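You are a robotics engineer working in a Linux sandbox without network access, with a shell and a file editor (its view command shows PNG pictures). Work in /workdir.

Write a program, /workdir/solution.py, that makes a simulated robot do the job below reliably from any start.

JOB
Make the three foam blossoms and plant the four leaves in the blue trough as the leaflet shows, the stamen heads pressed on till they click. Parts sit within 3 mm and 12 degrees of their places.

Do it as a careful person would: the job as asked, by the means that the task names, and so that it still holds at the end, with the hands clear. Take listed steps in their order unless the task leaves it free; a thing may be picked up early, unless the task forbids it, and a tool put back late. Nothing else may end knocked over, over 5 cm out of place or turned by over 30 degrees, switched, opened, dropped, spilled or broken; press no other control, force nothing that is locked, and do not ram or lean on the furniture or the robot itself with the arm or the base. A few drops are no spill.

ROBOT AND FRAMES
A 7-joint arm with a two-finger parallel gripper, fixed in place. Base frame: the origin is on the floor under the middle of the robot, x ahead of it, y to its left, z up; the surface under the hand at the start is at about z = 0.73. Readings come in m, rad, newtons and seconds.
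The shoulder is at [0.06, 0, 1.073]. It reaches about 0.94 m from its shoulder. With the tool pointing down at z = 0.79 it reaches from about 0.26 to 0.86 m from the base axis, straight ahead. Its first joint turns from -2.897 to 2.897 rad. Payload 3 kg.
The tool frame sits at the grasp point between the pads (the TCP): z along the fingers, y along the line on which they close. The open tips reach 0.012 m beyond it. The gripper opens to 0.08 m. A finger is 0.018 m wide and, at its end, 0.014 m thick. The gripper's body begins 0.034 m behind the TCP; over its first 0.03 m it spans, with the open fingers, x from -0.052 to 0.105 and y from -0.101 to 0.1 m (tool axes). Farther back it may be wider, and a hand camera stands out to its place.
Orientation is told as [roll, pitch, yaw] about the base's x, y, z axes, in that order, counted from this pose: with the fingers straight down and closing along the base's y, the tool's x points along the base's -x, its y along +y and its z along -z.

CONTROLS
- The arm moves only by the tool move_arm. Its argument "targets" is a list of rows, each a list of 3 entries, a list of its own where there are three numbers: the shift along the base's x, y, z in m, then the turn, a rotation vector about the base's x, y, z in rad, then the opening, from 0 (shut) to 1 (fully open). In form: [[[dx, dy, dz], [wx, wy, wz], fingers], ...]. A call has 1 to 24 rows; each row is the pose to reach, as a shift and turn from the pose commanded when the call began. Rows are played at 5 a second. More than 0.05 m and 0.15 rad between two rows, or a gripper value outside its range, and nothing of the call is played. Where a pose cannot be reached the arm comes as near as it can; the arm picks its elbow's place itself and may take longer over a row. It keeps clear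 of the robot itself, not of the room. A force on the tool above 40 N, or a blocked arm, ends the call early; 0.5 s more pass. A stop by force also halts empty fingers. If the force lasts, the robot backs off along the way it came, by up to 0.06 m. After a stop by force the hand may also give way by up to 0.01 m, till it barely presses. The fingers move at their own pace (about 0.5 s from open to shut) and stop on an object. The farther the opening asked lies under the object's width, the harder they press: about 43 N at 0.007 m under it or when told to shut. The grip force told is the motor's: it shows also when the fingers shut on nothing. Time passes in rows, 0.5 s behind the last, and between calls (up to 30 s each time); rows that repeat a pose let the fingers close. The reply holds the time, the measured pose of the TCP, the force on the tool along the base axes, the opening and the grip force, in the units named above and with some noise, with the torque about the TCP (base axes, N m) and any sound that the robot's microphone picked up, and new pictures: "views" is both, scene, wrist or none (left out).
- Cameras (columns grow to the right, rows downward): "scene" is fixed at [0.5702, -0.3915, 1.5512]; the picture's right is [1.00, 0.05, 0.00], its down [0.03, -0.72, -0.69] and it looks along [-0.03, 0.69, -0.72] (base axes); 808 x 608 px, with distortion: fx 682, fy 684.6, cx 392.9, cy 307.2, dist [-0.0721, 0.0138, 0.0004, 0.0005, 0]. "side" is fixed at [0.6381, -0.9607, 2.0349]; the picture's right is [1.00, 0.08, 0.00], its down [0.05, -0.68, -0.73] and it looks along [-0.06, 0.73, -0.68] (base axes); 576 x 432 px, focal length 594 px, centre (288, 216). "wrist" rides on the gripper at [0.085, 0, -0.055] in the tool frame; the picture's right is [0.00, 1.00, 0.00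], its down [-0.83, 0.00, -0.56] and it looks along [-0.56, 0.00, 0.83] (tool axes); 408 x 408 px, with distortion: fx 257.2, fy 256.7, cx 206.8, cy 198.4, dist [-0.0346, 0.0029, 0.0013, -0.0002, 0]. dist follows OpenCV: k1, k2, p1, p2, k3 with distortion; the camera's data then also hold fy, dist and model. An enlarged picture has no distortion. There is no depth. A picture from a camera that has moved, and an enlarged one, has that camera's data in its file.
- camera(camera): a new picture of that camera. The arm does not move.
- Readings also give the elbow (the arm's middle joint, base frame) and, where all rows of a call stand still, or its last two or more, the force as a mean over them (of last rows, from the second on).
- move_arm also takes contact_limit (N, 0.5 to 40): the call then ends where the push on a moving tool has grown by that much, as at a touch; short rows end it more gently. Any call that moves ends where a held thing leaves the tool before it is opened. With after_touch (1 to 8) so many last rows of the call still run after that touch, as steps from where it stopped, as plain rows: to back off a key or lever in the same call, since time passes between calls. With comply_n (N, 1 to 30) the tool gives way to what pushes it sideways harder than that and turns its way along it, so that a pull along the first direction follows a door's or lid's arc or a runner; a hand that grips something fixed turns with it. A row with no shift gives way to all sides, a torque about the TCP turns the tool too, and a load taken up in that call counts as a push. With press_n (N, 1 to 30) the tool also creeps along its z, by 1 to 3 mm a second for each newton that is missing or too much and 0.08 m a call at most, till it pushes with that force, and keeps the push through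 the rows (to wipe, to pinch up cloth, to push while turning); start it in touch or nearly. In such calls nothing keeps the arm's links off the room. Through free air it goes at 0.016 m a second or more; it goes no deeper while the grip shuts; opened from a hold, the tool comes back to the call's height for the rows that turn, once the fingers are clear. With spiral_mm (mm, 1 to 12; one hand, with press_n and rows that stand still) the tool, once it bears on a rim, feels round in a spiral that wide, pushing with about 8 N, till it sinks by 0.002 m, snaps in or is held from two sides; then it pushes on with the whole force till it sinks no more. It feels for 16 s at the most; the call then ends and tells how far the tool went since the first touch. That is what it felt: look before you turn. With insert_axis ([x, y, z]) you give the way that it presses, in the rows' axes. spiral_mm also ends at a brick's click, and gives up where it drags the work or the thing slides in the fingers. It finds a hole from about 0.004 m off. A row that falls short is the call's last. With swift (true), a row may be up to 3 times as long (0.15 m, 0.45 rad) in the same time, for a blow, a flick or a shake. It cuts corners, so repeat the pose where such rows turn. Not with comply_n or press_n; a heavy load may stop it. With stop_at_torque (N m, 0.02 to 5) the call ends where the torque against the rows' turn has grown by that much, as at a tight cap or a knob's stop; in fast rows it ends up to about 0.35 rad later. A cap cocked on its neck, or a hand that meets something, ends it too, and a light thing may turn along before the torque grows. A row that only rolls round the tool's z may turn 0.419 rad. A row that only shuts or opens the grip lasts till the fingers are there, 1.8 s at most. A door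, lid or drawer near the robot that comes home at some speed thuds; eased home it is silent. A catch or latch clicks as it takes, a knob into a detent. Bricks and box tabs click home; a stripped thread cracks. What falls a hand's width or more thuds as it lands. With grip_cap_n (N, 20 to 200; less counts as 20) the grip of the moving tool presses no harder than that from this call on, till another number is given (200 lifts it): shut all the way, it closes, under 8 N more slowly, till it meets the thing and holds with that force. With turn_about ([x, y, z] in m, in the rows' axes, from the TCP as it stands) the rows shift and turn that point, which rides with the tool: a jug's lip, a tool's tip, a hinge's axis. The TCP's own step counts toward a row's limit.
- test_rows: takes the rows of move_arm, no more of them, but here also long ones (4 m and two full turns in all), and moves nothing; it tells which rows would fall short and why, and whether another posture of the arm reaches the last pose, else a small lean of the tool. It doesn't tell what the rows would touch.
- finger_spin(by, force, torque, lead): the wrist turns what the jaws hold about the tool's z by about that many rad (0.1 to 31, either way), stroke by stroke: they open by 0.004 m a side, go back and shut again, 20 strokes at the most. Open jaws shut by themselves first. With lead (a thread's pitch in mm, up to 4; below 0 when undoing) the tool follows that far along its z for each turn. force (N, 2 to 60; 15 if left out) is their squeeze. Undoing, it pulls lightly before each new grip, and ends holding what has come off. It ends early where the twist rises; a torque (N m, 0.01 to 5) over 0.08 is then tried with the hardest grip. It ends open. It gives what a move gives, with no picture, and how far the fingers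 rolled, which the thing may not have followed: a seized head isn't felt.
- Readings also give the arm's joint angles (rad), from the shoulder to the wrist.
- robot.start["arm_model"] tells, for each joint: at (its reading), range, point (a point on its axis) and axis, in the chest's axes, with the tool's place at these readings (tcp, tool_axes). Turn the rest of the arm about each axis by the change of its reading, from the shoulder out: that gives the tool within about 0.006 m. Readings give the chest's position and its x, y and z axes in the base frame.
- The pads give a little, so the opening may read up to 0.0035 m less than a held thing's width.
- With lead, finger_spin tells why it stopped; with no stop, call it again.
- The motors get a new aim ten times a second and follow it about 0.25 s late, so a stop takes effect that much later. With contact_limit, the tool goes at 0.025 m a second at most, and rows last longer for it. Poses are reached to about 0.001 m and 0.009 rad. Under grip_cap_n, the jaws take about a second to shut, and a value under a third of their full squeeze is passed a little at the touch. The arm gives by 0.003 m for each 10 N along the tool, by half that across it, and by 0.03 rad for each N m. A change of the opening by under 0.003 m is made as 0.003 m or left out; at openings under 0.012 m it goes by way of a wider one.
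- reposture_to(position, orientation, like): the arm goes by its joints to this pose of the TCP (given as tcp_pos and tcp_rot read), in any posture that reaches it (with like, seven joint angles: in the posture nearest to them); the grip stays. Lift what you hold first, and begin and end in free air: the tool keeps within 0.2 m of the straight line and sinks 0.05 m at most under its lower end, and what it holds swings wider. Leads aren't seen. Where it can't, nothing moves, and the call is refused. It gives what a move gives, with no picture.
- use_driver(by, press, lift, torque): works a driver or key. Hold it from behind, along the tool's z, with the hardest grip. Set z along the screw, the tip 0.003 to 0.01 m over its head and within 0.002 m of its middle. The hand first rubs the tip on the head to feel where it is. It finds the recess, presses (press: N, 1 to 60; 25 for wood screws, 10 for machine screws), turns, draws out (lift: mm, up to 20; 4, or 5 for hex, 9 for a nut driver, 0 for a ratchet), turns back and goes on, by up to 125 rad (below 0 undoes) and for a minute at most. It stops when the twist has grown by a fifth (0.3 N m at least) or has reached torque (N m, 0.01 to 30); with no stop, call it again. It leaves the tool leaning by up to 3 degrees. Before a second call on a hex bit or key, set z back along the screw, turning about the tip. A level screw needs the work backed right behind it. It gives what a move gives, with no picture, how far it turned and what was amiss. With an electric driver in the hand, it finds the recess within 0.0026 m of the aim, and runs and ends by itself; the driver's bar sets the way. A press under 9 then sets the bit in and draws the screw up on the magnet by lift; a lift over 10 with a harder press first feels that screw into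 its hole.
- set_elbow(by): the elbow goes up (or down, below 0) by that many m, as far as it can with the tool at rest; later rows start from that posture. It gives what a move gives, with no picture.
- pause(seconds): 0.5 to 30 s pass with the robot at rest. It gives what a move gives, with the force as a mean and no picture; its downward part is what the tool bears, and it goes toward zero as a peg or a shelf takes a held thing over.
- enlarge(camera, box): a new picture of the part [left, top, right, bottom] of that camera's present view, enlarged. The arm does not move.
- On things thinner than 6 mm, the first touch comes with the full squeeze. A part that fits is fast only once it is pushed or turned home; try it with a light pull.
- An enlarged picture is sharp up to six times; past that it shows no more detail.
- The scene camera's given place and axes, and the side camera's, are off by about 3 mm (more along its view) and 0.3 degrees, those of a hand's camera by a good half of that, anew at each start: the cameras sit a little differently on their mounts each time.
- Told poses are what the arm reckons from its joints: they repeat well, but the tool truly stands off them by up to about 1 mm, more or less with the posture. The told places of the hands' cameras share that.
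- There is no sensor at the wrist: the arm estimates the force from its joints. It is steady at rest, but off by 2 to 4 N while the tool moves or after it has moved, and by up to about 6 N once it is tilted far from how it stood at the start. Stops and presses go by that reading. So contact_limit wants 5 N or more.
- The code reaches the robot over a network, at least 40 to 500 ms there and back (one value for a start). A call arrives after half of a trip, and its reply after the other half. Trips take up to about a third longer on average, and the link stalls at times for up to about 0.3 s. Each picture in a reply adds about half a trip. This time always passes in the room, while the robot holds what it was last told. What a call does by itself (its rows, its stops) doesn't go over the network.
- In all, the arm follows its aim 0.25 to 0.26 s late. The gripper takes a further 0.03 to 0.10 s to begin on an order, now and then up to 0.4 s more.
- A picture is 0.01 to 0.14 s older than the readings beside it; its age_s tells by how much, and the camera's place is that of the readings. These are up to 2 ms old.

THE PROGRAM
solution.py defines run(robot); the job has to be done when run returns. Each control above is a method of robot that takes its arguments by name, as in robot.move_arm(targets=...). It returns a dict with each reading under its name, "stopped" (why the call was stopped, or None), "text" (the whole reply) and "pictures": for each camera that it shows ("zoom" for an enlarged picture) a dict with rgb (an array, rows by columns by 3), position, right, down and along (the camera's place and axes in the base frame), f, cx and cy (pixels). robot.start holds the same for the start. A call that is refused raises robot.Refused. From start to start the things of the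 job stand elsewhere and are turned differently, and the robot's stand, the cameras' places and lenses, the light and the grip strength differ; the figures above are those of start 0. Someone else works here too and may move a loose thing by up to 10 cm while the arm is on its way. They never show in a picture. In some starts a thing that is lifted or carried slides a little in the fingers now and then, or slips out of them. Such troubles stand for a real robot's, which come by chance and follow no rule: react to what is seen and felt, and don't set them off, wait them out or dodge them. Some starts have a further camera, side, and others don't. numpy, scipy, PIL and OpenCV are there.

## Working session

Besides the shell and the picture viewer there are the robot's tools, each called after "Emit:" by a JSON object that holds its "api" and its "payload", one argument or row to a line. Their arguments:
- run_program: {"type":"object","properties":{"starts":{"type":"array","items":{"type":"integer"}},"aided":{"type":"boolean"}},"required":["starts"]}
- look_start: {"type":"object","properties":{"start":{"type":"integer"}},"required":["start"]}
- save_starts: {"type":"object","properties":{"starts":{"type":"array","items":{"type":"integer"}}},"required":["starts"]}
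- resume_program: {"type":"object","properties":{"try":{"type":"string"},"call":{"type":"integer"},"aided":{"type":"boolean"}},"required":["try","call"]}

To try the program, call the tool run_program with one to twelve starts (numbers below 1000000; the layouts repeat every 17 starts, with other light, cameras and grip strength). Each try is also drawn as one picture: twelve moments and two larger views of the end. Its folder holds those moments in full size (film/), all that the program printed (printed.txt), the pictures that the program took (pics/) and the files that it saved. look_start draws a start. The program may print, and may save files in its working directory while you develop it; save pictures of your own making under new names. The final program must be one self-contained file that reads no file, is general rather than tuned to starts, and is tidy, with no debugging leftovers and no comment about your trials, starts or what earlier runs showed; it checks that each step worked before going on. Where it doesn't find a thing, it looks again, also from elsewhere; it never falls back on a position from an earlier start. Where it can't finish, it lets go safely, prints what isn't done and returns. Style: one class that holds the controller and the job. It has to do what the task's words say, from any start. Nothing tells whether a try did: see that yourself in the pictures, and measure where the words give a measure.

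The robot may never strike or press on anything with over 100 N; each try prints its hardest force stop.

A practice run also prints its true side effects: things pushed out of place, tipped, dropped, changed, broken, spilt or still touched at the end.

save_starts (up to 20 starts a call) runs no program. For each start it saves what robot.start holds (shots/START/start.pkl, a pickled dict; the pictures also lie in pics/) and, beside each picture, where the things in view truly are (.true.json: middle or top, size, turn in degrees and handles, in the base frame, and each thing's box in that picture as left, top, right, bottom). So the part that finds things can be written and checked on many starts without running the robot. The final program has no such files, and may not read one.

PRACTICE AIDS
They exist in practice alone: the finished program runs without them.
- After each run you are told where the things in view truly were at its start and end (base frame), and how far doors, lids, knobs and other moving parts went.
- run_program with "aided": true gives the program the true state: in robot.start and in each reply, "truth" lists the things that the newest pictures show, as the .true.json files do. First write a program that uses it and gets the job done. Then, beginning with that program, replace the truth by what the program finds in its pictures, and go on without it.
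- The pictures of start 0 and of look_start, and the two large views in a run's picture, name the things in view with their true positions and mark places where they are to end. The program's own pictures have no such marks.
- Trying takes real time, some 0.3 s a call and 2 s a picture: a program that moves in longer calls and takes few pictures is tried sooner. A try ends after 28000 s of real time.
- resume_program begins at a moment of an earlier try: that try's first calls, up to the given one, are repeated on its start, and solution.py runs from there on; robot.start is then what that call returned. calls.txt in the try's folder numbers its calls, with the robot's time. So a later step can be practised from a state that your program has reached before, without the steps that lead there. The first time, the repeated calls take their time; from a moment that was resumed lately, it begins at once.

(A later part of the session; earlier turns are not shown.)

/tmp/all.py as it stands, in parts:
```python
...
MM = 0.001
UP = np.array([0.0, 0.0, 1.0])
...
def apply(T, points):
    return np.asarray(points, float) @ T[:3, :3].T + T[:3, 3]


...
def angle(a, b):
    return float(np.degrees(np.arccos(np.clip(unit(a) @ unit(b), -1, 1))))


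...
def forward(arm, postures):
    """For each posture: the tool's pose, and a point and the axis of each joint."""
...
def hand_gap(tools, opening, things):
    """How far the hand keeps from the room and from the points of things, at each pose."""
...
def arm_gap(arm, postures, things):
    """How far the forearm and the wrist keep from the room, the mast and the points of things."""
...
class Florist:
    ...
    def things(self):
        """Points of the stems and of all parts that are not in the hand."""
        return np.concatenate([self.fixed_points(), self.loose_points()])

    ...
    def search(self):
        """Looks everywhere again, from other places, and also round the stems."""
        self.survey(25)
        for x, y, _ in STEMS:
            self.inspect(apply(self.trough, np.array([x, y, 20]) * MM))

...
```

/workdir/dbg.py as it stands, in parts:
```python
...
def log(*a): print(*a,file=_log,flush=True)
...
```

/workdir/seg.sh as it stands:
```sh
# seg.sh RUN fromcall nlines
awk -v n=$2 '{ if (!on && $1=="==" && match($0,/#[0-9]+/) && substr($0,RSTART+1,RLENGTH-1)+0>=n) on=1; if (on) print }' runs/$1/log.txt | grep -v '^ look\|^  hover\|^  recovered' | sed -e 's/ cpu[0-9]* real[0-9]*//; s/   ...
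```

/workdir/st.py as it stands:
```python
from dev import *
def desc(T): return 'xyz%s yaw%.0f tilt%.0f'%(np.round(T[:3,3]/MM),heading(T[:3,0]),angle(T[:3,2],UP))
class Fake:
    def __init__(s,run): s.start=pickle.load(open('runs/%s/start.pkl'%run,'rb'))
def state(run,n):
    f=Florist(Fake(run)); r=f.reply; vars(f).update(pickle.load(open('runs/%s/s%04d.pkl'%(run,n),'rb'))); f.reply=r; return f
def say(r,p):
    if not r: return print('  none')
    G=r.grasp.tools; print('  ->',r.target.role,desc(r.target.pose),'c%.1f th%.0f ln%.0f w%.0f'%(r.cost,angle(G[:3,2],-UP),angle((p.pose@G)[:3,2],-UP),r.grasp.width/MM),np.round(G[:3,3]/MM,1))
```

```bash
cd /workdir; sh seg.sh 039_start42 600 22; sh ev.sh 039_start28; sed -n '628,642p' runs/039_start42/calls.txt | cut -c1-200
```

```text
== calyx of blossom 3 #665 ln28 w44.0 g0.0 F[-0. -0.4 0.7]
 plan 0.5s xyz[123. 35.1 30. ] yaw27.9 tilt0.5 -> home xyz[123.9 35.2 31.5] yaw-1.3 tilt0.0 c0.3 G [-0.8 -0.6 15.2] th0 ln1 w33
 stop 682  2: the held thing left the tool
 held moved1.1 [-1.5 0.1 14.9] xyz[122.3 34.9 74.9] yaw26.0 tilt2.7 fit0.73 n35 sq0.01 d090 #686 ln1 w30.1 g1.0 F[0.6 -1.4 -0.4]
 held moved2.4 [-1.4 -1. 14.9] xyz[124. 34.2 78.9] yaw-6.8 tilt3.5 fit0.76 n35 sq0.01 d091 #691 ln2 w30.1 g1.6 F[-0.4 0.2 -1.2]
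 held moved2.3 [-1.5 0.2 14.8] xyz[123.1 36. 78.7] yaw2.6 tilt2.9 fit0.72 n35 sq0.01 d092 #696 ln1 w30.1 g1.4 F[-0.3 -0.7 0.8]
 held moved2.2 [-1.4 -1. 14.9] xyz[124.1 33.8 78.6] yaw-4.8 tilt2.6 fit0.72 n35 sq0.01 d093 #701 ln1 w30.1 g1.7 F[-0.4 -0.5 0.2]
 held moved1.9 [-1.4 0.2 14.9] xyz[123.5 36. 78.8] yaw1.8 tilt1.6 fit0.68 n35 sq0.01 d094 #706 ln2 w30.1 g1.9 F[-0.1 0.1 -0.2]
 slack [-0.2 0. -0.3] fit0.93
 held moved1.8 [-1.2 -0.9 15. ] xyz[124. 34.4 65.4] yaw-4.6 tilt1.4 fit0.73 n35 sq0.01 d095 #713 ln1 w30.1 g1.4 F[-0.6 0.8 -0.6]
 lower True #714 ln1 w30.1 g1.6 F[0.1 0.5 -0.3]
 slack [-0.1 -0.1 -0.3] fit0.93
 SITS d0.5 a0.1/0.7 xyz[124.2 34.9 29.7] yaw-1.9 tilt0.1 fit0.90 n6 d096
 review calyx of blossom 1 #718
 slack [-0.4 0.3 0. ] fit0.89
 SITS d1.1 a0.1/1.9 xyz[-67.1 39.7 29.8] yaw0.7 tilt0.1 fit0.94 n6 d097
 review calyx of blossom 2 #724
 slack [-0.2 -0. -0.1] fit0.91
 SITS d0.9 a0.1/9.0 xyz[28.1 37.2 47.7] yaw7.7 tilt0.1 fit0.95 n6 d098
 review calyx of blossom 3 #730
 slack [-0.1 0.2 -0.1] fit0.90
 SITS d0.4 a0.8/0.3 xyz[124.2 35.2 29.8] yaw-1.5 tilt0.8 fit0.94 n6 d099
039_start28 V le4#97:Ss,Hh= le3#173:Rr,Ss,Hh= le2#296:Ss,Hh= le1#381:Rr,R[the arm was stop]?,Rr,Ss,Hh=.... ca1#603:H[is not where it ],Hh= + +... + la2#784:H[is not in the fi],Hhmh(bad 5.4 a3.5/0),Hh= la3#918:H[is not in the fi],Hh(bad 3.6 a5.3/1),R[is not where it ],Rhmhmh=... + + +... sm1#1203:[no way to take],Hh=2.1/1/1 sm2#1242:[no way to take],Rh= sm3#1273:[no way to take],Hhmhmh=... + + he3#1508:H[is not where it ],Hh=!P....0.8/6/4 END 19 #1619 t
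628 840.2 s enlarge
629 842.2 s enlarge
630 843.4 s move_arm
631 844.4 s move_arm
632 845.4 s move_arm
633 846.5 s move_arm
634 848.1 s move_arm
635 848.2 s enlarge
636 852.0 s move_arm
637 853.7 s move_arm
638 855.5 s move_arm
639 855.6 s enlarge
640 855.7 s enlarge
641 858.1 s reposture_to
642 859.6 s reposture_to
```

```bash
cd /workdir; sh seg.sh 039_start42 560 26 | tail -16; sh seg.sh 039_start28 784 36
```

```text
== calyx of blossom 3 #595 ln9 w44.0 g0.1 F[-0.7 -0.3 0.4]
 plan 0.4s xyz[-192.2 103.1 -39.8] yaw35.9 tilt1.0 -> home xyz[95. 22. 31.5] yaw72.0 tilt0.0 c0.4 G [0.3 1. 15.2] th0 ln1 w33
 stop 618  3: the held thing left the tool
 held moved0.3 [-0. -0.1 15.7] xyz[-192. 103.1 5.1] yaw35.2 tilt0.2 fit0.80 n35 sq0.05 d081 #622 ln1 w28.8 g3.2 F[-0.7 0.1 -0.7]
 held moved0.7 [-0.1 -0.3 15.7] xyz[95. 22.3 79.5] yaw70.5 tilt1.7 fit0.84 n35 sq0.05 d082 #628 ln1 w28.8 g3.3 F[1. 0.3 -0.5]
 slack [-0.2 -0. -0.1] fit0.98
 held moved1.1 [0.2 0. 15.6] xyz[94.6 21.8 66.6] yaw73.5 tilt2.6 fit0.86 n35 sq0.06 d083 #635 ln3 w28.5 g3.2 F[-0.3 0.4 0.4]
 lower True #636 ln3 w31.0 g7.6 F[0.4 -0.7 -0.3]
 NO SLACK [0.2 0.3 -0.2] fit0.22 n1 d084
 SOUND 641 ['heard: thud']
 NO SLACK [0.1 0.1 -0. ] fit0.07 n1 d085
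 TROUGH xyz[28.4 15.3 0. ] yaw-1.3 tilt0.0
 slack [-0.1 -0.1 -0. ] fit0.85
 slack [-0.2 0. -0.1] fit0.92
 !! sits badly d0.8 a0.4/29.2 xyz[123.2 35.2 29.6] yaw27.9 tilt0.4 fit0.96 n6 d086
 !! sits badly d0.8 a0.4/29.2 xyz[123.2 35.2 29.6] yaw27.9 tilt0.4 fit0.96 n6 d087
== large petal layer of blossom 2 #784 ln2 w69.3 g0.1 F[0.3 -0.6 0.2]
 plan 0.3s xyz[-420.9 -134.6 -41. ] yaw54.8 tilt24.3 -> home xyz[0. 22. 62.9] yaw0.0 tilt0.0 c0.5 G [0. 0. 16.] th0 ln24 w56
 stop 814  2: the held thing left the tool
 !! study_held the large petal layer is not in the fingers | #816 ln25 w46.5 g0.0 F[-0.2 -1.3 -1. ] fit0.86 n1 d109
== large petal layer of blossom 2 #821 ln34 w79.5 g0.0 F[1.4 -1.3 -1.2]
 plan 0.3s xyz[-436.8 68.7 -45.6] yaw33.8 tilt9.0 -> home xyz[0. 22. 62.9] yaw0.0 tilt0.0 c-0.3 G [0. 0. 16.] th0 ln9 w56
 stop 841  5: the held thing left the tool
 held moved2.9 [-2. -0.8 17.5] xyz[-438.1 70.1 -2.1] yaw33.7 tilt8.7 fit0.82 n1 sq0.10 d113 #845 ln9 w48.0 g2.8 F[2.3 -0.7 -0.5]
 held moved0.4 [-1.8 -0.8 17.4] xyz[0.1 21.7 97.3] yaw0.5 tilt0.7 fit0.82 n1 sq0.10 d114 #851 ln3 w48.0 g2.7 F[1.3 -0.5 0.2]
 slack [-0.1 -0.1 -0. ] fit0.97
 held moved3.6 [-3.7 -0.9 16.8] xyz[-0.6 23.4 84.3] yaw-0.3 tilt7.7 fit0.85 n1 sq0.10 d115 #858 ln3 w48.0 g2.2 F[-0.9 -1.8 2.4]
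 held moved0.1 [-3.7 -1. 16.7] xyz[-1.4 23.4 97.7] yaw-0.3 tilt7.7 fit0.87 n1 sq0.10 d116 #860 ln3 w48.0 g1.7 F[1.8 0.4 -0.6]
 lower False #860 ln3 w48.0 g1.7 F[1.8 0.4 -0.6]
 held moved0.2 [-3.8 -1. 16.8] xyz[0.8 22.1 97. ] yaw-0.2 tilt0.1 fit0.86 n1 sq0.10 d117 #865 ln8 w48.0 g2.4 F[0.2 -0.8 0.3]
 slack [0.1 -0.2 -0.1] fit0.98
 held moved2.0 [-4.6 -0.8 15.9] xyz[-0. 21.2 86.2] yaw-0.3 tilt3.5 fit0.78 n35 sq0.07 d118 #872 ln8 w49.3 g4.6 F[1.6 -1.6 4.1]
 stop 873  6: touch
 lower True #873 ln8 w47.3 g0.1 F[1.8 0.1 0.3]
 slack [0.1 0.1 -0.1] fit0.95
 slack [0.1 -0.2 -0. ] fit0.93
 !! sits badly d5.4 a3.5/0.3 xyz[-0.3 21.9 65.3] yaw-0.2 tilt3.5 fit0.24 n6 d119
== large petal layer of blossom 2 #883 ln41 w69.3 g0.0 F[1.1 -1.3 1.1]
 plan 0.5s xyz[-1. 22. 85.6] yaw75.5 tilt46.5 -> home xyz[0. 22. 62.9] yaw72.0 tilt0.0 c0.8 G [0. 0. 16.] th0 ln47 w56
 stop 900  5: the held thing left the tool
 held moved3.9 [-1.3 1.6 18.1] xyz[-4.1 20.5 130.2] yaw81.5 tilt52.5 fit0.80 n1 sq0.10 d122 #904 ln46 w47.8 g2.4 F[2.3 1.2 1. ]
 held moved0.2 [-1.3 1.7 18.2] xyz[0.3 22. 97. ] yaw72.2 tilt0.6 fit0.82 n1 sq0.10 d123 #909 ln7 w47.8 g2.9 F[0.9 -1.8 -0.2]
 slack [-0.3 -0. 0. ] fit0.98
 held moved0.6 [-1.7 1.7 18.1] xyz[-1.1 22. 84.9] yaw72.1 tilt1.4 fit0.82 n1 sq0.11 d124 #913 ln7 w47.8 g2.4 F[-0. 0.3 1.9]
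 lower True #914 ln7 w54.0 g18.0 F[0.1 0.1 1.1]
 slack [-0.4 -0.2 0. ] fit0.94
 SITS d0.3 a0.1/2.8 xyz[-0.2 21.9 59.8] yaw-2.8 tilt0.1 fit0.82 n6 d125
== large petal layer of blossom 3 #918 ln7 w69.5 g0.0 F[0.1 -2.1 0.5]
 plan 0.4s xyz[-424.1 -131.4 -41.7] yaw48.4 tilt20.1 -> home xyz[95. 22. 44.9] yaw0.0 tilt0.0 c0.4 G [0. 0. 16.] th0 ln20 w56
 stop 936  5: the held thing left the tool
 !! study_held the large petal layer is not in the fingers | #939 ln20 w47.3 g0.0 F[0.9 -1.6 -0.9] fit0.85 n1 d128
== large petal layer of blossom 3 #944 ln35 w79.3 g0.0 F[1.1 -1.1 -0.1]
```

```bash
cd /workdir; cat > chk37.py <<'E'
import re,glob,numpy as np
rows=[]
for run in sorted(glob.glob('runs/03[79]_*')):
    L=[l for l in open(run+'/log.txt')]; kind=None
    for i,l in enumerate(L):
        if l.startswith('=='): kind=l.split()[1]
        if l.startswith('  hover home') and kind in('calyx','large','medium','small'):
            wg=lambda s:np.array(re.search(r' w([\d.]+) g([\d.]+)',s).groups(),float)
            h=[s for s in L[max(0,i-8):i] if 'held moved' in s][-1]
            nxt=L[i+1:i+14]; e=[s for s in nxt if 'held moved' in s]; lo=[s for s in nxt if s.startswith('  lower')]
            if not e or not lo: continue
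            ok='True' in lo[0]; res=[s for s in nxt if 'SITS' in s or 'sits badly' in s]
            zt=float(re.search(r'xyz\[(.*?)\]',e[0])[1].split()[2])
            rows.append((run[7]+run[14:],kind,wg(e[0])-wg(h),float(re.search(r'moved([\d.]+)',e[0])[1]),ok,wg(lo[0])-wg(e[0]),(re.search(r' d([\d.]+ a[\d./]+)',res[0])[1]+('' if 'SITS' in res[0] else ' BAD')) if res and ok else '',re.search(r'#(\d+)',lo[0])[1]))
ok=[r for r in rows if r[4]]
print(len(rows),len(ok))
A=np.array([np.r_[r[2],r[5]] for r in ok]); print(np.round(np.percentile(A,[2,10,50,90,98],axis=0),1))
for r in rows:
    if not r[4] or np.any(np.abs(r[2])>[.6,1.4]) or np.any(np.abs(r[5])>[.6,1.6]) or 'BAD' in r[6] or r[3]>1.9: print(r[0],r[1],np.round(r[2],1),r[3],'in' if r[4] else 'MISS',np.round(r[5],1) if r[4] else '',r[6],r[7])
E
python chk37.py
```

```text
263 232
[[-0.3 -1.  -0.4 -1.3]
 [-0.2 -0.7 -0.2 -0.7]
 [ 0.  -0.1  0.   0. ]
 [ 0.   0.5  0.2  0.8]
 [ 0.   0.9  6.3 18.9]]
720 calyx [ 0.  -0.4] 2.5 in [0.  0.1] 0.3 a0.1/1.9 796
720 large [-0.2 -0.9] 2.0 in [ 7.4 18.8] 0.4 a0.3/4.4 848
720 large [0. 0.] 2.4 in [ 0.  -0.3] 0.1 a0.3/1.3 899
720 large [ 0.  -0.2] 3.0 in [0.  0.5] 0.3 a0.5/0.9 941
720 medium [ 0.  -0.8] 2.0 in [0.  0.2] 1.7 a1.1/1.2 990
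720 medium [0.  0.3] 2.9 in [-0.3 -1.1] 1.4 a1.1/0.6 1032
720 medium [ 0.  -0.2] 2.0 in [0.  0.1] 0.4 a0.4/1.6 1073
721 calyx [0.  0.4] 2.0 in [0.  0.2] 0.4 a0.2/2.0 703
721 medium [-0.2 -1.2] 2.4 in [0.  0.6] 0.7 a0.3/0.5 919
722 medium [0.  0.2] 3.5 MISS   1037
722 medium [-0.1  0.7] 2.6 in [ 0.1 -0.4] 1.3 a0.4/0.2 1050
722 medium [-0.1  0. ] 2.2 in [ 0.  -0.3] 0.8 a0.2/0.5 1081
722 small [-0.1  0.1] 4.3 MISS   1133
722 small [-0.1 -0.8] 2.8 in [-0.3 -0.2] 0.5 a0.2/14.2 BAD 1146
722 small [-0.1 -0.1] 3.5 MISS   1254
723 calyx [0.  0.4] 2.9 in [1.2 2.9] 0.9 a0.7/11.6 BAD 859
723 calyx [0.  0.1] 2.2 in [ 0.  -0.1] 0.9 a0.3/0.7 942
723 large [ 0.  -0.1] 2.9 in [-0.2  0.1] 0.7 a1.0/0.8 1087
723 medium [0.  0.5] 3.0 MISS   1209
723 medium [-0.2 -0.1] 6.0 MISS   1224
723 medium [0.  0.4] 4.6 MISS   1313
723 medium [ 0.  -0.3] 6.2 MISS   1327
723 medium [ 0.  -0.1] 3.3 MISS   1341
723 medium [ 0.  -0.6] 3.6 MISS   1353
724 calyx [0.  0.2] 3.1 MISS   687
724 medium [ 0.  -0.6] 2.8 in [-0.3 -1.2] 1.4 a0.9/3.4 913
726 large [ 0.  -0.3] 1.3 in [ 6. 17.] 0.1 a0.3/2.6 911
726 medium [0. 0.] 2.0 in [ 0.  -0.5] 0.4 a0.1/1.2 1029
727 calyx [ 0.  -0.3] 2.1 in [0.  0.3] 0.3 a0.2/2.2 664
727 large [ 0.  -0.4] 2.3 in [0.  0.8] 0.4 a0.7/1.7 722
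727 large [0.4 0.6] 1.8 in [ 6.7 19.2] 0.2 a0.2/0.2 764
727 large [ 0.  -1.3] 2.8 in [0. 1.] 0.2 a0.2/0.4 824
727 medium [0.  0.2] 1.9 in [ 4.1 18.2] 0.6 a0.3/2.0 932
731 medium [-0.2 -0.4] 1.1 in [ 4.8 20. ] 0.6 a0.2/1.8 809
731 medium [0.  0.3] 2.1 in [ 0.  -0.7] 1.2 a0.7/1.2 850
732 large [0.  0.9] 1.8 in [ 0.  -2.2] 0.9 a0.5/2.3 760
732 large [ 0.  -0.3] 3.0 in [ 7.4 20.5] 0.4 a0.7/2.1 808
732 large [ 0.  -0.1] 3.2 MISS   853
732 large [ 0.  -0.4] 3.2 MISS   867
732 medium [ 0.  -0.9] 2.3 in [0.  0.4] 1.0 a0.3/1.0 939
732 medium [ 0.  -0.9] 3.0 MISS   1021
732 medium [ 0.  -0.3] 4.0 MISS   1032
732 medium [ 0.  -0.3] 4.2 MISS   1044
732 small [0. 0.] 2.0 in [ 0.  -0.9] 0.6 a0.2/1.0 1106
732 small [ 0.  -0.2] 2.4 in [0.4 1.2] 2.3 a0.5/3.2 1318
928 calyx [0.  0.1] 2.6 in [ 0.  -0.1] 0.2 a1.0/1.0 697
928 large [ 0.  -0.5] 3.6 MISS   860
928 large [1.3 2.2] 2.0 in [-2.  -4.5] 5.4 a3.5/0.3 BAD 873
928 large [ 0.  -0.5] 0.6 in [ 6.2 15.6] 0.3 a0.1/2.8 914
928 large [0.2 0.7] 1.8 in [-1.3 -2.9] 3.6 a5.3/1.4 BAD 976
928 large [ 0.  -0.2] 5.5 MISS   1038
928 large [ 0.  -0.3] 6.7 MISS   1052
928 large [0.  0.6] 0.7 in [ 4.5 11. ] 0.5 a0.2/1.0 1065
928 small [-0.2  0. ] 5.3 MISS   1313
928 small [-0.2 -0.6] 3.7 MISS   1326
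932 calyx [ 0.  -0.5] 2.0 in [0. 0.] 0.5 a1.0/0.6 581
932 large [0.  0.3] 2.4 in [ 0.  -0.4] 0.6 a0.4/1.4 666
932 medium [ 0.  -0.1] 2.1 in [ 0.  -0.2] 0.7 a0.2/0.7 812
932 medium [ 0.  -0.5] 1.0 in [ 4.7 22. ] 0.6 a0.2/4.1 856
932 medium [ 0.  -0.6] 2.1 in [0.  0.4] 0.7 a0.3/1.1 893
936 calyx [-0.2  0.1] 2.1 in [0.2 0.1] 0.3 a0.3/0.5 667
936 calyx [0.  0.4] 2.6 in [0.  0.1] 0.5 a0.6/1.8 827
936 large [-0.2  0. ] 2.8 in [ 6.4 18.3] 0.2 a0.1/2.9 883
936 large [-0.2 -1.3] 1.5 in [ 4.8 18.1] 0.2 a0.2/3.2 926
942 calyx [-0.3 -0.1] 1.1 in [2.5 4.4] 0.8 a0.4/29.2 BAD 636
942 large [-0.3 -0.2] 3.7 MISS   765
942 large [-0.3 -0.2] 2.1 in [0.  0.5] 0.4 a0.1/1.8 775
942 large [-0.3 -0.2] 3.8 MISS   849
942 large [-0.3  0.1] 3.0 MISS   860
942 medium [0.  0.1] 2.2 in [-0.3 -0.5] 0.3 a0.3/2.3 1042
942 small [ 0.  -0.1] 2.1 in [0.  0.6] 0.6 a0.1/1.4 1152
946 calyx [-0.2 -0.8] 2.0 in [0.2 0. ] 0.6 a0.1/2.4 533
946 calyx [-0.1 -0.2] 2.3 in [0.  0.3] 0.4 a0.2/2.1 580
946 medium [ 0.  -0.6] 2.1 in [0.  0.1] 1.3 a0.9/1.6 798
946 medium [-0.1 -0.4] 2.3 in [0. 0.] 0.5 a0.4/1.5 841
946 small [ 0.  -0.2] 2.1 in [ 0.  -0.1] 0.6 a0.3/1.4 989
947 calyx [0.  0.4] 2.4 in [0.  0.3] 0.1 a0.2/1.9 939
947 large [ 0.  -0.8] 2.2 in [ 0.  -0.3] 0.4 a0.1/2.4 1075
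947 medium [ 0.  -0.4] 2.5 in [-0.3 -0.1] 1.4 a1.0/1.1 1183
947 small [0. 0.] 4.0 MISS   1348
947 small [0.  0.5] 2.9 in [-0.4 -0.4] 0.2 a0.2/6.6 1361
950 calyx [ 0.  -0.2] 0.2 in [-0.7  1.5] 1.0 a0.2/1.0 497
950 medium [ 0.  -0.7] 2.4 in [ 4.7 19. ] 0.4 a0.2/1.0 754
950 small [ 0.  -0.2] 3.3 MISS   909
951 large [-0.2  0.2] 3.4 MISS   703
951 large [-0.2 -0.5] 6.3 MISS   714
951 medium [ 0.  -0.3] 2.0 in [0.  0.5] 0.3 a0.2/3.3 848
951 medium [0.  0.1] 2.2 in [0.  0.3] 0.7 a0.6/0.6 880
951 medium [0.  0.7] 3.0 MISS   907
951 medium [ 0.  -0.5] 4.3 MISS   918
952 large [0.  0.3] 2.1 in [0. 0.] 0.6 a0.2/2.2 628
952 medium [ 0.  -0.6] 2.5 in [0. 0.] 0.3 a0.2/0.6 738
953 large [ 0.  -0.2] 2.9 in [ 7.5 18.8] 0.9 a0.3/2.1 636
953 large [0.  0.1] 0.0 in [-0.9 -2.9] 0.6 a0.5/4.8 745
953 medium [0. 0.] 3.1 MISS   878
953 medium [ 0.  -0.3] 2.4 in [-0.3 -1.3] 1.2 a0.2/1.7 888
953 small [-0.3  0.1] 3.1 MISS   1000
```

```bash
cd /workdir
for r in runs/03[79]_*; do awk '/^==/{k=$2} k=="calyx" && /^ plan/{s=0;n=0} k=="calyx" && /stop .*held/{s++} k=="calyx" && /held moved/ && !n {n=1; match($0,/ w[0-9.]+ g[0-9.]+/); printf "%s/%d ",substr($0,RSTART+2,RLENGTH-2),s}' $r/log.txt; done | sed 's/ g/:/g' | tr ' ' '\n' | sort | tr '\n' ' '; cat src/g_room.py | sed -n 1,138p
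```

```text
28.3:3.8/1 28.4:3.3/0 28.7:3.1/1 28.8:2.9/1 28.8:3.2/1 28.8:3.3/0 28.9:3.1/0 29.0:2.4/1 29.0:2.6/1 29.1:2.5/1 29.1:2.8/1 29.2:3.0/1 29.3:2.1/1 29.3:2.6/1 29.3:2.8/1 29.3:2.8/1 29.3:3.0/1 29.3:3.1/1 29.3:3.5/1 29.4:2.2/1 29.4:2.2/1 29.4:2.3/1 29.4:2.4/1 29.4:2.7/1 29.5:2.3/1 29.7:1.9/1 29.7:2.3/1 29.7:2.6/1 29.7:2.6/1 29.7:2.8/1 29.8:1.9/0 29.8:2.1/0 29.8:2.5/0 29.9:1.5/0 29.9:1.7/1 29.9:2.1/0 29.9:2.2/0 30.0:1.4/0 30.0:1.8/1 30.0:2.0/0 30.0:2.0/0 30.0:2.0/1 30.0:2.1/0 30.0:2.5/0 30.1:1.0/1 30.1:1.5/0 30.1:1.5/1 30.1:1.7/0 30.1:2.0/0 30.1:2.2/0 30.1:2.3/1 30.2:1.8/0 30.2:1.9/0 30.2:2.0/1 30.2:2.1/0 30.4:1.7/0 30.4:1.8/0 30.4:2.0/0 30.4:2.2/0 

# ---------------------------------------------------------------- room and hand as boxes (built in mm)

def boxes(*rows):
    """Boxes from rows of x, y and z ranges."""
    return np.array(rows, float).reshape(-1, 3, 2) * MM


def box_gap(points, box):
    gap = -np.inf
    for k in range(3):
        gap = np.maximum(gap, np.maximum(box[k, 0] - points[..., k], points[..., k] - box[k, 1]))
    return gap


def box_corners(box):
    return np.array(np.meshgrid(*box)).reshape(3, -1).T


def chain_points(corners, spacing):
    """Points along a line through the corners."""
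    corners = np.array(corners, float)
    return np.concatenate([np.linspace(a, b, int(np.linalg.norm(b - a) / spacing) + 2)
                           for a, b in zip(corners, corners[1:])]) * MM


def top_edges(box, spacing):
    return chain_points(box_corners(box)[[1, 3, 7, 5, 1]] / MM, spacing)


def screened(eye, points, solids):
    """Whether a box stands between the eye and each point."""
    sight = points - eye
    ends = (solids + [MM, -MM] - eye[..., None, :, None]) / np.where(sight == 0, 1e-9, sight)[..., None, :, None]
    near, far = ends.min(-1).max(-1), ends.max(-1).min(-1)
    return np.any((near < far) & (far > 0) & (near < 1), -1)


# The work place, in the trough's frame.
BENCH, MAT, TROUGH, RACK, *CLOTH, WALL = ROOM = boxes(
    (-617, 1500, -248, 450, -800, -46), (-420, 380, -190, 130, -60, -40), (-147, 147, -50, 50, -60, 0),
    (186, 214, -149, 90, -60, -22), (280, 345, 215, 290, -60, -22), (345, 400, 192, 260, -60, -24),
    (295, 490, 255, 420, -60, 20), (-2000, 2000, 440, 600, -800, 1500))
RACK_HOLES = ((200, -135), (200, -65), (200, 5), (200, 75))
PEGS = ((335, 20), (335, -50), (335, -120))
EDGES = np.concatenate([top_edges(MAT, 8), top_edges(RACK, 5)] + [top_edges(box, 15) for box in CLOTH]
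                       + [chain_points([(x, y, -40), (x, y, -33)], 4) for x, y in PEGS])
# The leaflet leans back, and may stand more to the left or to the right: its frame is sheared, its middle always there.
SHEAR = np.array([[1, 0, 0, 0], [0, 1, 0.577, 0.151 - 0.577 * BENCH[2, 1]], [0, 0, 1, 0], [0, 0, 0, 1]])
LEAFLET, LEAFLET_MIDDLE = boxes((-210, 210, 0, 200, -46, 211), (-180, 150, 0, 400, -60, 215))
MODELS["leaflet"] = mesh([surface(apply(SHEAR, box_corners(LEAFLET)[:4]).reshape(2, 2, 3) / MM)], 6)
STEM_POINTS = np.concatenate([chain_points([(x + side, y - side, 0), (x - side, y + side, z + PIN_LENGTH)], 4)
                              for x, y, z in STEMS for side in (-2, 2)])
TROUGH_POINTS = np.concatenate([STEM_POINTS, top_edges(TROUGH, 5)])
# In the tool's frame: a finger (y counted from its pad), and the rest of the hand.
FINGER = boxes((-8.75, 8.75, 0, 14, -5, 12), (-10, 10, 5, 20, -14, -5), (-11, 11, 10, 26, -34, -14))
PALM = boxes((-23, 23, -102, 102, -60, -34), (-29, 29, -102, 102, -110, -60), (-52, 0, -18, 18, -86, -45),
             (60, 108, -15, 15, -86, -47), (0, 90, -10, 10, -105, -62), (-46, 46, -100, 100, -155, -108))
HAND_CORNERS = np.concatenate([box_corners(box) for box in (*PALM, boxes((-9, 9, -54, 54, 0, 12))[0])])
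POINTING_DOWN = pose(axes=np.diag([-1.0, 1.0, -1.0]))
PALM_MARGIN, ARM_MARGIN, PAD_TIP, PAD_HALF, FULL_OPENING = 5 * MM, 12 * MM, 12 * MM, 8.75 * MM, 80 * MM


def finger_boxes(opening):
    right = FINGER + np.array([0, opening / 2, 0])[:, None]
    left = right.copy()
    left[:, 1] = -right[:, 1, ::-1]
    return np.concatenate([right, left])


def room_gap(points):
    return np.min([box_gap(points, box) for box in ROOM] + [0.85 * box_gap(apply(inverse(SHEAR), points), LEAFLET_MIDDLE)], 0)


def leaflet_ends(box):
    """Points of the leaflet's face to the left and right of its middle."""
    across = np.r_[np.arange(box[0, 0], LEAFLET_MIDDLE[0, 0], 0.013), np.arange(box[0, 1], LEAFLET_MIDDLE[0, 1], -0.013)]
    return apply(SHEAR, [(x, 0, z) for x in across for z in np.linspace(*box[2], 20)])


def support_height(points):
    """The height of what lies under each point."""
    return np.max([np.where(box_gap(points * [1, 1, 0] + UP * box[2, 0], box) <= 0, box[2, 1], BENCH[2, 1])
                   for box in (MAT, TROUGH, RACK)], 0)


def carried(tools, points):
    """Points of the tool's frame, for each of the tool's poses."""
    return points @ tools[:, :3, :3].transpose(0, 2, 1) + tools[:, None, :3, 3]


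def points_gap(tools, narrow, wide, points):
    """How far the hand keeps from the points, at each pose and any opening from narrow to wide."""
    if not len(points):
        return np.ones(len(tools))
    local = ((points - tools[:, None, :3, 3]) @ tools[:, :3, :3]).astype(np.float32)
    local[..., 1] = np.abs(local[..., 1])
    gaps = [box_gap(local, box).min(1) - PALM_MARGIN for box in PALM]
    narrow, wide = np.reshape(narrow, (-1, 1)) / 2, np.reshape(wide, (-1, 1)) / 2
    local[..., 1] -= np.clip(local[..., 1] - 7 * MM, narrow, wide)
    return np.min(gaps + [box_gap(local, box).min(1) for box in FINGER], 0)


def nearby_gap(tools, opening, points):
    """As points_gap, for many poses and points: those far from the hand are left out."""
    gap, opening = np.ones(len(tools)), np.broadcast_to(opening, len(tools))
    for first in range(0, len(tools), 30):
        batch = slice(first, first + 30)
        hull = carried(tools[batch], HAND_CORNERS).reshape(-1, 3)
        near = points[box_gap(points, np.column_stack([hull.min(0), hull.max(0)])) < 0.03]
        gap[batch] = points_gap(tools[batch], opening[batch], opening[batch], near)
    return gap


def hand_gap(tools, opening, things):
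    """How far the hand keeps from the room and from the points of things, at each pose."""
    opening = np.broadcast_to(opening, len(tools))
    spread = opening[:, None, None] / 2 * tools[:, None, :3, 1]
    corners = np.concatenate([box_corners(box) for box in FINGER])
    fingers = np.hstack([carried(tools, corners) + spread, carried(tools, corners * [1, -1, 1]) - spread])
    palm = carried(tools, np.concatenate([box_corners(box) for box in PALM]))
    gap = np.minimum(room_gap(fingers).min(1), room_gap(palm).min(1) - PALM_MARGIN)
    free = gap > -2 * MM
    gap[free] = np.minimum(gap[free], nearby_gap(tools[free], opening[free], np.concatenate([EDGES, things])))
    return gap


def arm_gap(arm, postures, things):
    """How far the forearm and the wrist keep from the room, the mast and the points of things."""
    tools, points, axes = forward(arm, postures)
    elbow, wrist = points[:, 3], points[:, 4]
    balls = np.stack([elbow + (wrist - elbow) * share for share in (0, 0.25, 0.5, 0.75, 1)]
                     + [wrist + side * 0.065 * axes[:, 5] for side in (-1, 1)]
                     + [tools[:, :3, 3] - back * tools[:, :3, 2] for back in (0.252, 0.207, 0.162)], 1)
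    radii = np.array([90, 75, 70, 70, 62, 55, 55, 55, 60, 52]) * MM
    nearest = np.minimum(cKDTree(things).query(balls)[0], np.linalg.norm((balls - arm.mast)[..., :2], axis=2) - 0.035)
    return (np.minimum(room_gap(balls), nearest) - radii).min(1) - ARM_MARGIN
```

```bash
cd /workdir; sh seg.sh 039_start28 381 18; grep -h "stop " runs/03[79]_*/log.txt | grep -v "held thing\|as much as was asked" | cut -c1-150; grep -l "arm was stopped\|hand met" runs/03[79]_*/log.txt; cat src/f_arm.py
```

```text
== leaf 1 #381 ln3 w21.5 g0.1 F[0.8 -1.5 0.7]
 plan 0.6s xyz[366.8 148.1 -25.9] yaw137.0 tilt160.0 -> rest xyz[293.3 -95.7 -17.5] yaw66.5 tilt130.0 c22.0 G [-2. -5.5 -4.6] th170 ln30 w12
 held moved3.3 [6.5 0. 4.9] xyz[367. 149. 21.] yaw138.8 tilt161.6 fit0.85 n60 sq0.38 d052 #405 ln29 w6.5 g18.9 F[-0.8 -0.8 -0.5]
 held moved0.1 [6.5 0. 5. ] xyz[292.8 -96.2 -8.5] yaw66.2 tilt130.1 fit0.84 n60 sq0.39 d053 #410 ln40 w6.5 g19.2 F[-0.7 1.6 -0.4]
 lower True #412 ln40 w6.5 g19.3 F[-1.4 -0.7 4.5]
== leaf 1 #414 ln40 w20.5 g0.0 F[-0.4 -0.4 -0.3]
 plan 2.7s xyz[276.1 -89. -19.6] yaw78.1 tilt171.9 -> rest xyz[-338.5 -152. -31.8] yaw180.0 tilt90.0 c19.8 G [3.3 9. -1.5] th140 ln38 w12
 held moved4.4 [10.2 -0. 5.6] xyz[274.7 -90.3 28.7] yaw76.6 tilt171.6 fit0.85 n60 sq0.39 d056 #439 ln38 w6.3 g18.8 F[0.2 0.9 0.8]
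 stop 446 the force on the tool passed its limit at 40 N (the readings are from after the stop); the
 !! travel the arm was stopped on its way | #446 ln50 w6.3 g19.9 F[-1.1 0.2 -0.8] 
 REFUSED 449 reposture_to it found no way there; nothing moved from [1.517 0.304 -0.148 2.41 -2.178 0.529 -3.588] to [0.9491 0.3326 0.382 2.3382 -1.3248 0.607 -3.4969] [0
== leaf 1 #465 ln34 w21.3 g0.1 F[-0.6 0.4 1.1]
 plan 5.4s xyz[-346. -125.9 -19.8] yaw33.5 tilt171.8 -> rest xyz[-286.4 64.3 -22.4] yaw-56.5 tilt110.0 c20.4 G [0.8 -4.3 -1.9] th160 ln20 w12
 held moved2.9 [-1.7 -0. 2.3] xyz[-346.9 -123.9 25.9] yaw34.1 tilt171.8 fit0.78 n60 sq0.40 d060 #485 ln20 w6.5 g19.2 F[1.1 -1.6 -1.7]
 held moved1.0 [-2.2 0. 2.8] xyz[-287.1 64.3 -14.4] yaw-56.1 tilt109.6 fit0.87 n31 sq0.38 d061 #491 ln49 w6.5 g19.2 F[0.4 -1.2 0.4]
 lower True #496 ln49 w6.5 g19.0 F[-1. -0.9 0.5]
== leaf 1 #498 ln49 w20.5 g0.0 F[-0.5 -1.1 -1.1]
 plan 0.8s xyz[-291.8 64.3 -33.8] yaw-57.7 tilt89.9 -> stand xyz[-125. -30. 8.2] yaw-80.0 tilt0.0 c7.5 G [2.9 -8. 3.5] th80 ln10 w12
    stop 1363 stopped in row 1: the force on the tool passed its limit at 40 N (the readings are from af
    stop 446 the force on the tool passed its limit at 40 N (the readings are from after the stop); the
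runs/039_start28/log.txt


# ---------------------------------------------------------------- the arm's joints

def make_arm(start, world):
    """The arm in the given frame, and the mast on its stand. The limits leave out an elbow that is straight or at
    the mast, a straight wrist and a hand folded back."""
    model = start["arm_model"]
    chest = inverse(world) @ pose(start["chest position"], np.transpose(start["chest axes"]))
    limits = np.transpose(model["range"]) + [[0.06], [-0.06]]
    limits[1, 0], limits[0, 1], limits[0, 3], limits[:, 5] = 1.98, -0.9, 0.66, (0.1, 2.5)
    return Record(at=np.array(model["at"]), limits=limits, points=apply(chest, model["point"]),
                  axes=unit(model["axis"] @ chest[:3, :3].T), ahead=heading(chest[:3, 0]), mast=apply(chest, (-0.165, 0.17, 0)),
                  tool=chest @ pose(model["tcp"], np.transpose(model["tool_axes"])))


def forward(arm, postures):
    """For each posture: the tool's pose, and a point and the axis of each joint."""
    chain = np.tile(np.eye(4), (len(postures), 1, 1))
    points, axes = np.zeros((2, len(postures), 7, 3))
    for k, angles in enumerate((postures - arm.at).T[:, :, None, None]):
        points[:, k] = chain[:, :3, :3] @ arm.points[k] + chain[:, :3, 3]
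        axes[:, k] = chain[:, :3, :3] @ arm.axes[k]
        generator = np.zeros((4, 4))
        generator[:3] = np.column_stack([np.cross(np.eye(3), arm.axes[k]), np.cross(arm.points[k], arm.axes[k])])
        chain = chain @ (np.eye(4) + np.sin(angles) * generator + (1 - np.cos(angles)) * (generator @ generator))
    return chain @ arm.tool, points, axes


def solve(arm, goals, postures, rounds=30, ease=0.15):
    """Postures near the given ones that reach the goals, eased off the joints' ends, and whether they do."""
    low, high = arm.limits
    for k in range(rounds + 1):
        tools, points, axes = forward(arm, postures)
        turns = Rotation.from_matrix(goals[..., :3, :3] @ tools[:, :3, :3].transpose(0, 2, 1)).as_rotvec()
        miss = np.hstack([goals[..., :3, 3] - tools[:, :3, 3], 0.3 * turns])
        if k == rounds:
            return postures, np.linalg.norm(miss, axis=1) < 1.5 * MM
        jacobian = np.concatenate([np.cross(axes, tools[:, None, :3, 3] - points), 0.3 * axes], 2).transpose(0, 2, 1)
        free = np.where((postures <= low) | (postures >= high), 0.1, 1.0)[:, None]
        weighted = (jacobian * free).transpose(0, 2, 1)
        pseudo = weighted @ np.linalg.inv(jacobian @ weighted + 1e-4 * np.eye(6))
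        drift = ease * (k < rounds - 4) * (np.clip(postures, low + 0.6, high - 0.6) - postures)
        step = drift + (pseudo @ (miss - (jacobian @ drift[..., None])[..., 0])[..., None])[..., 0]
        postures = np.clip(postures + step / np.maximum(1, np.abs(step).max(1, keepdims=True) / 0.35), low, high)


def within_reach(arm, tools):
    """A quick test that sorts out poses for which the wrist would be too far from the shoulder."""
    span = tools[:, :3, 3] - 0.207 * tools[:, :3, 2] - arm.points[1]
    along = np.sum(span * tools[:, :3, 2], 1)
    return np.hypot(along, np.linalg.norm(np.cross(span, tools[:, :3, 2]), axis=1) - 0.088) < 0.714


def postures_for(arm, tools, present):
    """For each pose several postures, found from the present one and from some usual ones, and which reach it."""
    usual = np.array([[0, 0.5, 0, 1.7, wrist, 1.0, roll] for wrist in (-1.8, 0, 1.8) for roll in (-2.3, 0.7)])
    seeds = np.tile(np.vstack([present, usual]), (len(tools), 1, 1))
    away = tools[:, :3, 3] - arm.points[0]
    seeds[:, 1:, 0] = np.radians(wrapped(np.degrees(np.arctan2(away[:, 1], away[:, 0])) - arm.ahead))[:, None]
    postures, reached = solve(arm, np.repeat(tools, seeds.shape[1], 0), seeds.reshape(-1, 7))
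    return postures.reshape(seeds.shape), reached.reshape(seeds.shape[:2])


def strain(arm, postures):
    """Nil in an easy posture, and up to about one with a joint at its end or the elbow swung far out."""
    slack = np.minimum(postures - arm.limits[0], arm.limits[1] - postures)
    slack[..., 3] += 0.15
    return np.sum(np.maximum(0, 1 - slack / 0.35) ** 2, -1) + 4 * np.clip(np.abs(postures[..., 2] * postures[..., 1]) - 1, 0, 0.5) ** 2
```

```bash
cd /workdir; export OMP_NUM_THREADS=1 OPENBLAS_NUM_THREADS=1; sed -n '438,452p' runs/039_start28/calls.txt; grep -B6 -A3 "stop 1363" runs/03[79]_*/log.txt | cut -c1-210; cat > q2.py <<'E'
from st import *
f=state('039_start28',414); q=np.array([1.517,0.304,-0.148,2.41,-2.178,0.529,-3.588])
T,P,A=forward(f.arm,q[None]); print(desc(T[0]),'lean',angle(T[0,:3,2],-UP)); print(np.round(P[0]/MM)); print('axes',np.round(T[0,:3,:3],2).T); print('shoulder',f.arm.points[0]/MM,'mast',f.arm.mast/MM, f.leaflet/MM)
print(hand_gap(T,.006,f.things())/MM,arm_gap(f.arm,q[None],f.things())/MM)
print(np.round(apply(f.world,P[0])/MM), np.round((f.world@T[0])[:3,3]/MM))
E
python q2.py; cat runs/039_start28/printed.txt | tail -5
```

```text
438 586.6 s move_arm
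439 586.7 s enlarge
440 590.1 s reposture_to
441 592.0 s reposture_to
442 593.8 s reposture_to
443 595.7 s reposture_to
444 597.7 s reposture_to
445 600.0 s reposture_to
446 602.2 s reposture_to
447 603.6 s move_arm
448 604.7 s reposture_to
449 605.7 s move_arm
450 606.7 s move_arm
451 607.7 s move_arm
452 608.7 s move_arm
runs/037_start28/log.txt-  TROUGH xyz[-0.6  3.6  0. ] yaw-0.0 tilt0.0
runs/037_start28/log.txt-  held moved0.2 [-6.2  0.  14.3] xyz[-45.4 -25.9  25.3] yaw-105.7 tilt0.2 fit0.97 n2 sq0.38 d210 #1354 t1851 tcp[-45.  -20.   39.9] ln1 w6.7 g18.9 F[-0.1 -2.8 -0.5]
runs/037_start28/log.txt-  NO SLACK [-2.   2.8  0.6] fit0.95 n1 sq-0.00 d211
runs/037_start28/log.txt-  hover home xyz[-46.9 -26.    0. ] yaw-105.0 tilt0.0
runs/037_start28/log.txt-  held moved0.5 [-6.1  0.  14.3] xyz[-47.  -26.8  11.3] yaw-103.4 tilt0.1 fit0.96 n2 sq0.38 d212 #1361 t1857 tcp[-46.4 -20.7  26. ] ln1 w6.7 g19.0 F[ 0.2 -3.8  0.7]
runs/037_start28/log.txt-  lower True #1362 t1858 tcp[-46.6 -20.9  15.1] ln1 w6.7 g19.4 F[ 0.  -4.2  2.9]
runs/037_start28/log.txt:    stop 1363 stopped in row 1: the force on the tool passed its limit at 40 N (the readings are from af
runs/037_start28/log.txt-  NO SLACK [-1.9  2.7  0.5] fit0.97 n1 sq-0.00 d213
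runs/037_start28/log.txt-  NO SLACK [-0.9  1.5  0.3] fit0.67 n1 sq-0.00 d214
runs/037_start28/log.txt-  TROUGH xyz[-2.   2.8  0. ] yaw0.0 tilt0.0
xyz[-337. -155.   65.] yaw-90 tilt130 lean 49.77694414148834
[[ -77. -602.  297.]
 [ -77. -602.  297.]
 [-141. -531.  599.]
 [-184. -465.  574.]
 [-304. -263.  260.]
 [-304. -263.  260.]
 [-339. -232.  129.]]
axes [[ 0.   -0.65 -0.76]
 [-1.    0.01 -0.01]
 [ 0.02  0.76 -0.65]]
shoulder [ -77.078  -601.5672  297.0298] mast [-356.2726 -641.258   296.9761] [[-257.6094  174.3906]
 [   0.      200.    ]
 [ -46.      211.    ]]
[53.5752] [109.5215]
[[  60.    0. 1073.]
 [  60.    0. 1073.]
 [  65.   95. 1374.]
 [  81.  172. 1350.]
 [ 141.  400. 1036.]
 [ 141.  400. 1036.]
 [ 137.  447.  906.]] [193. 499. 841.]
planted 19
```

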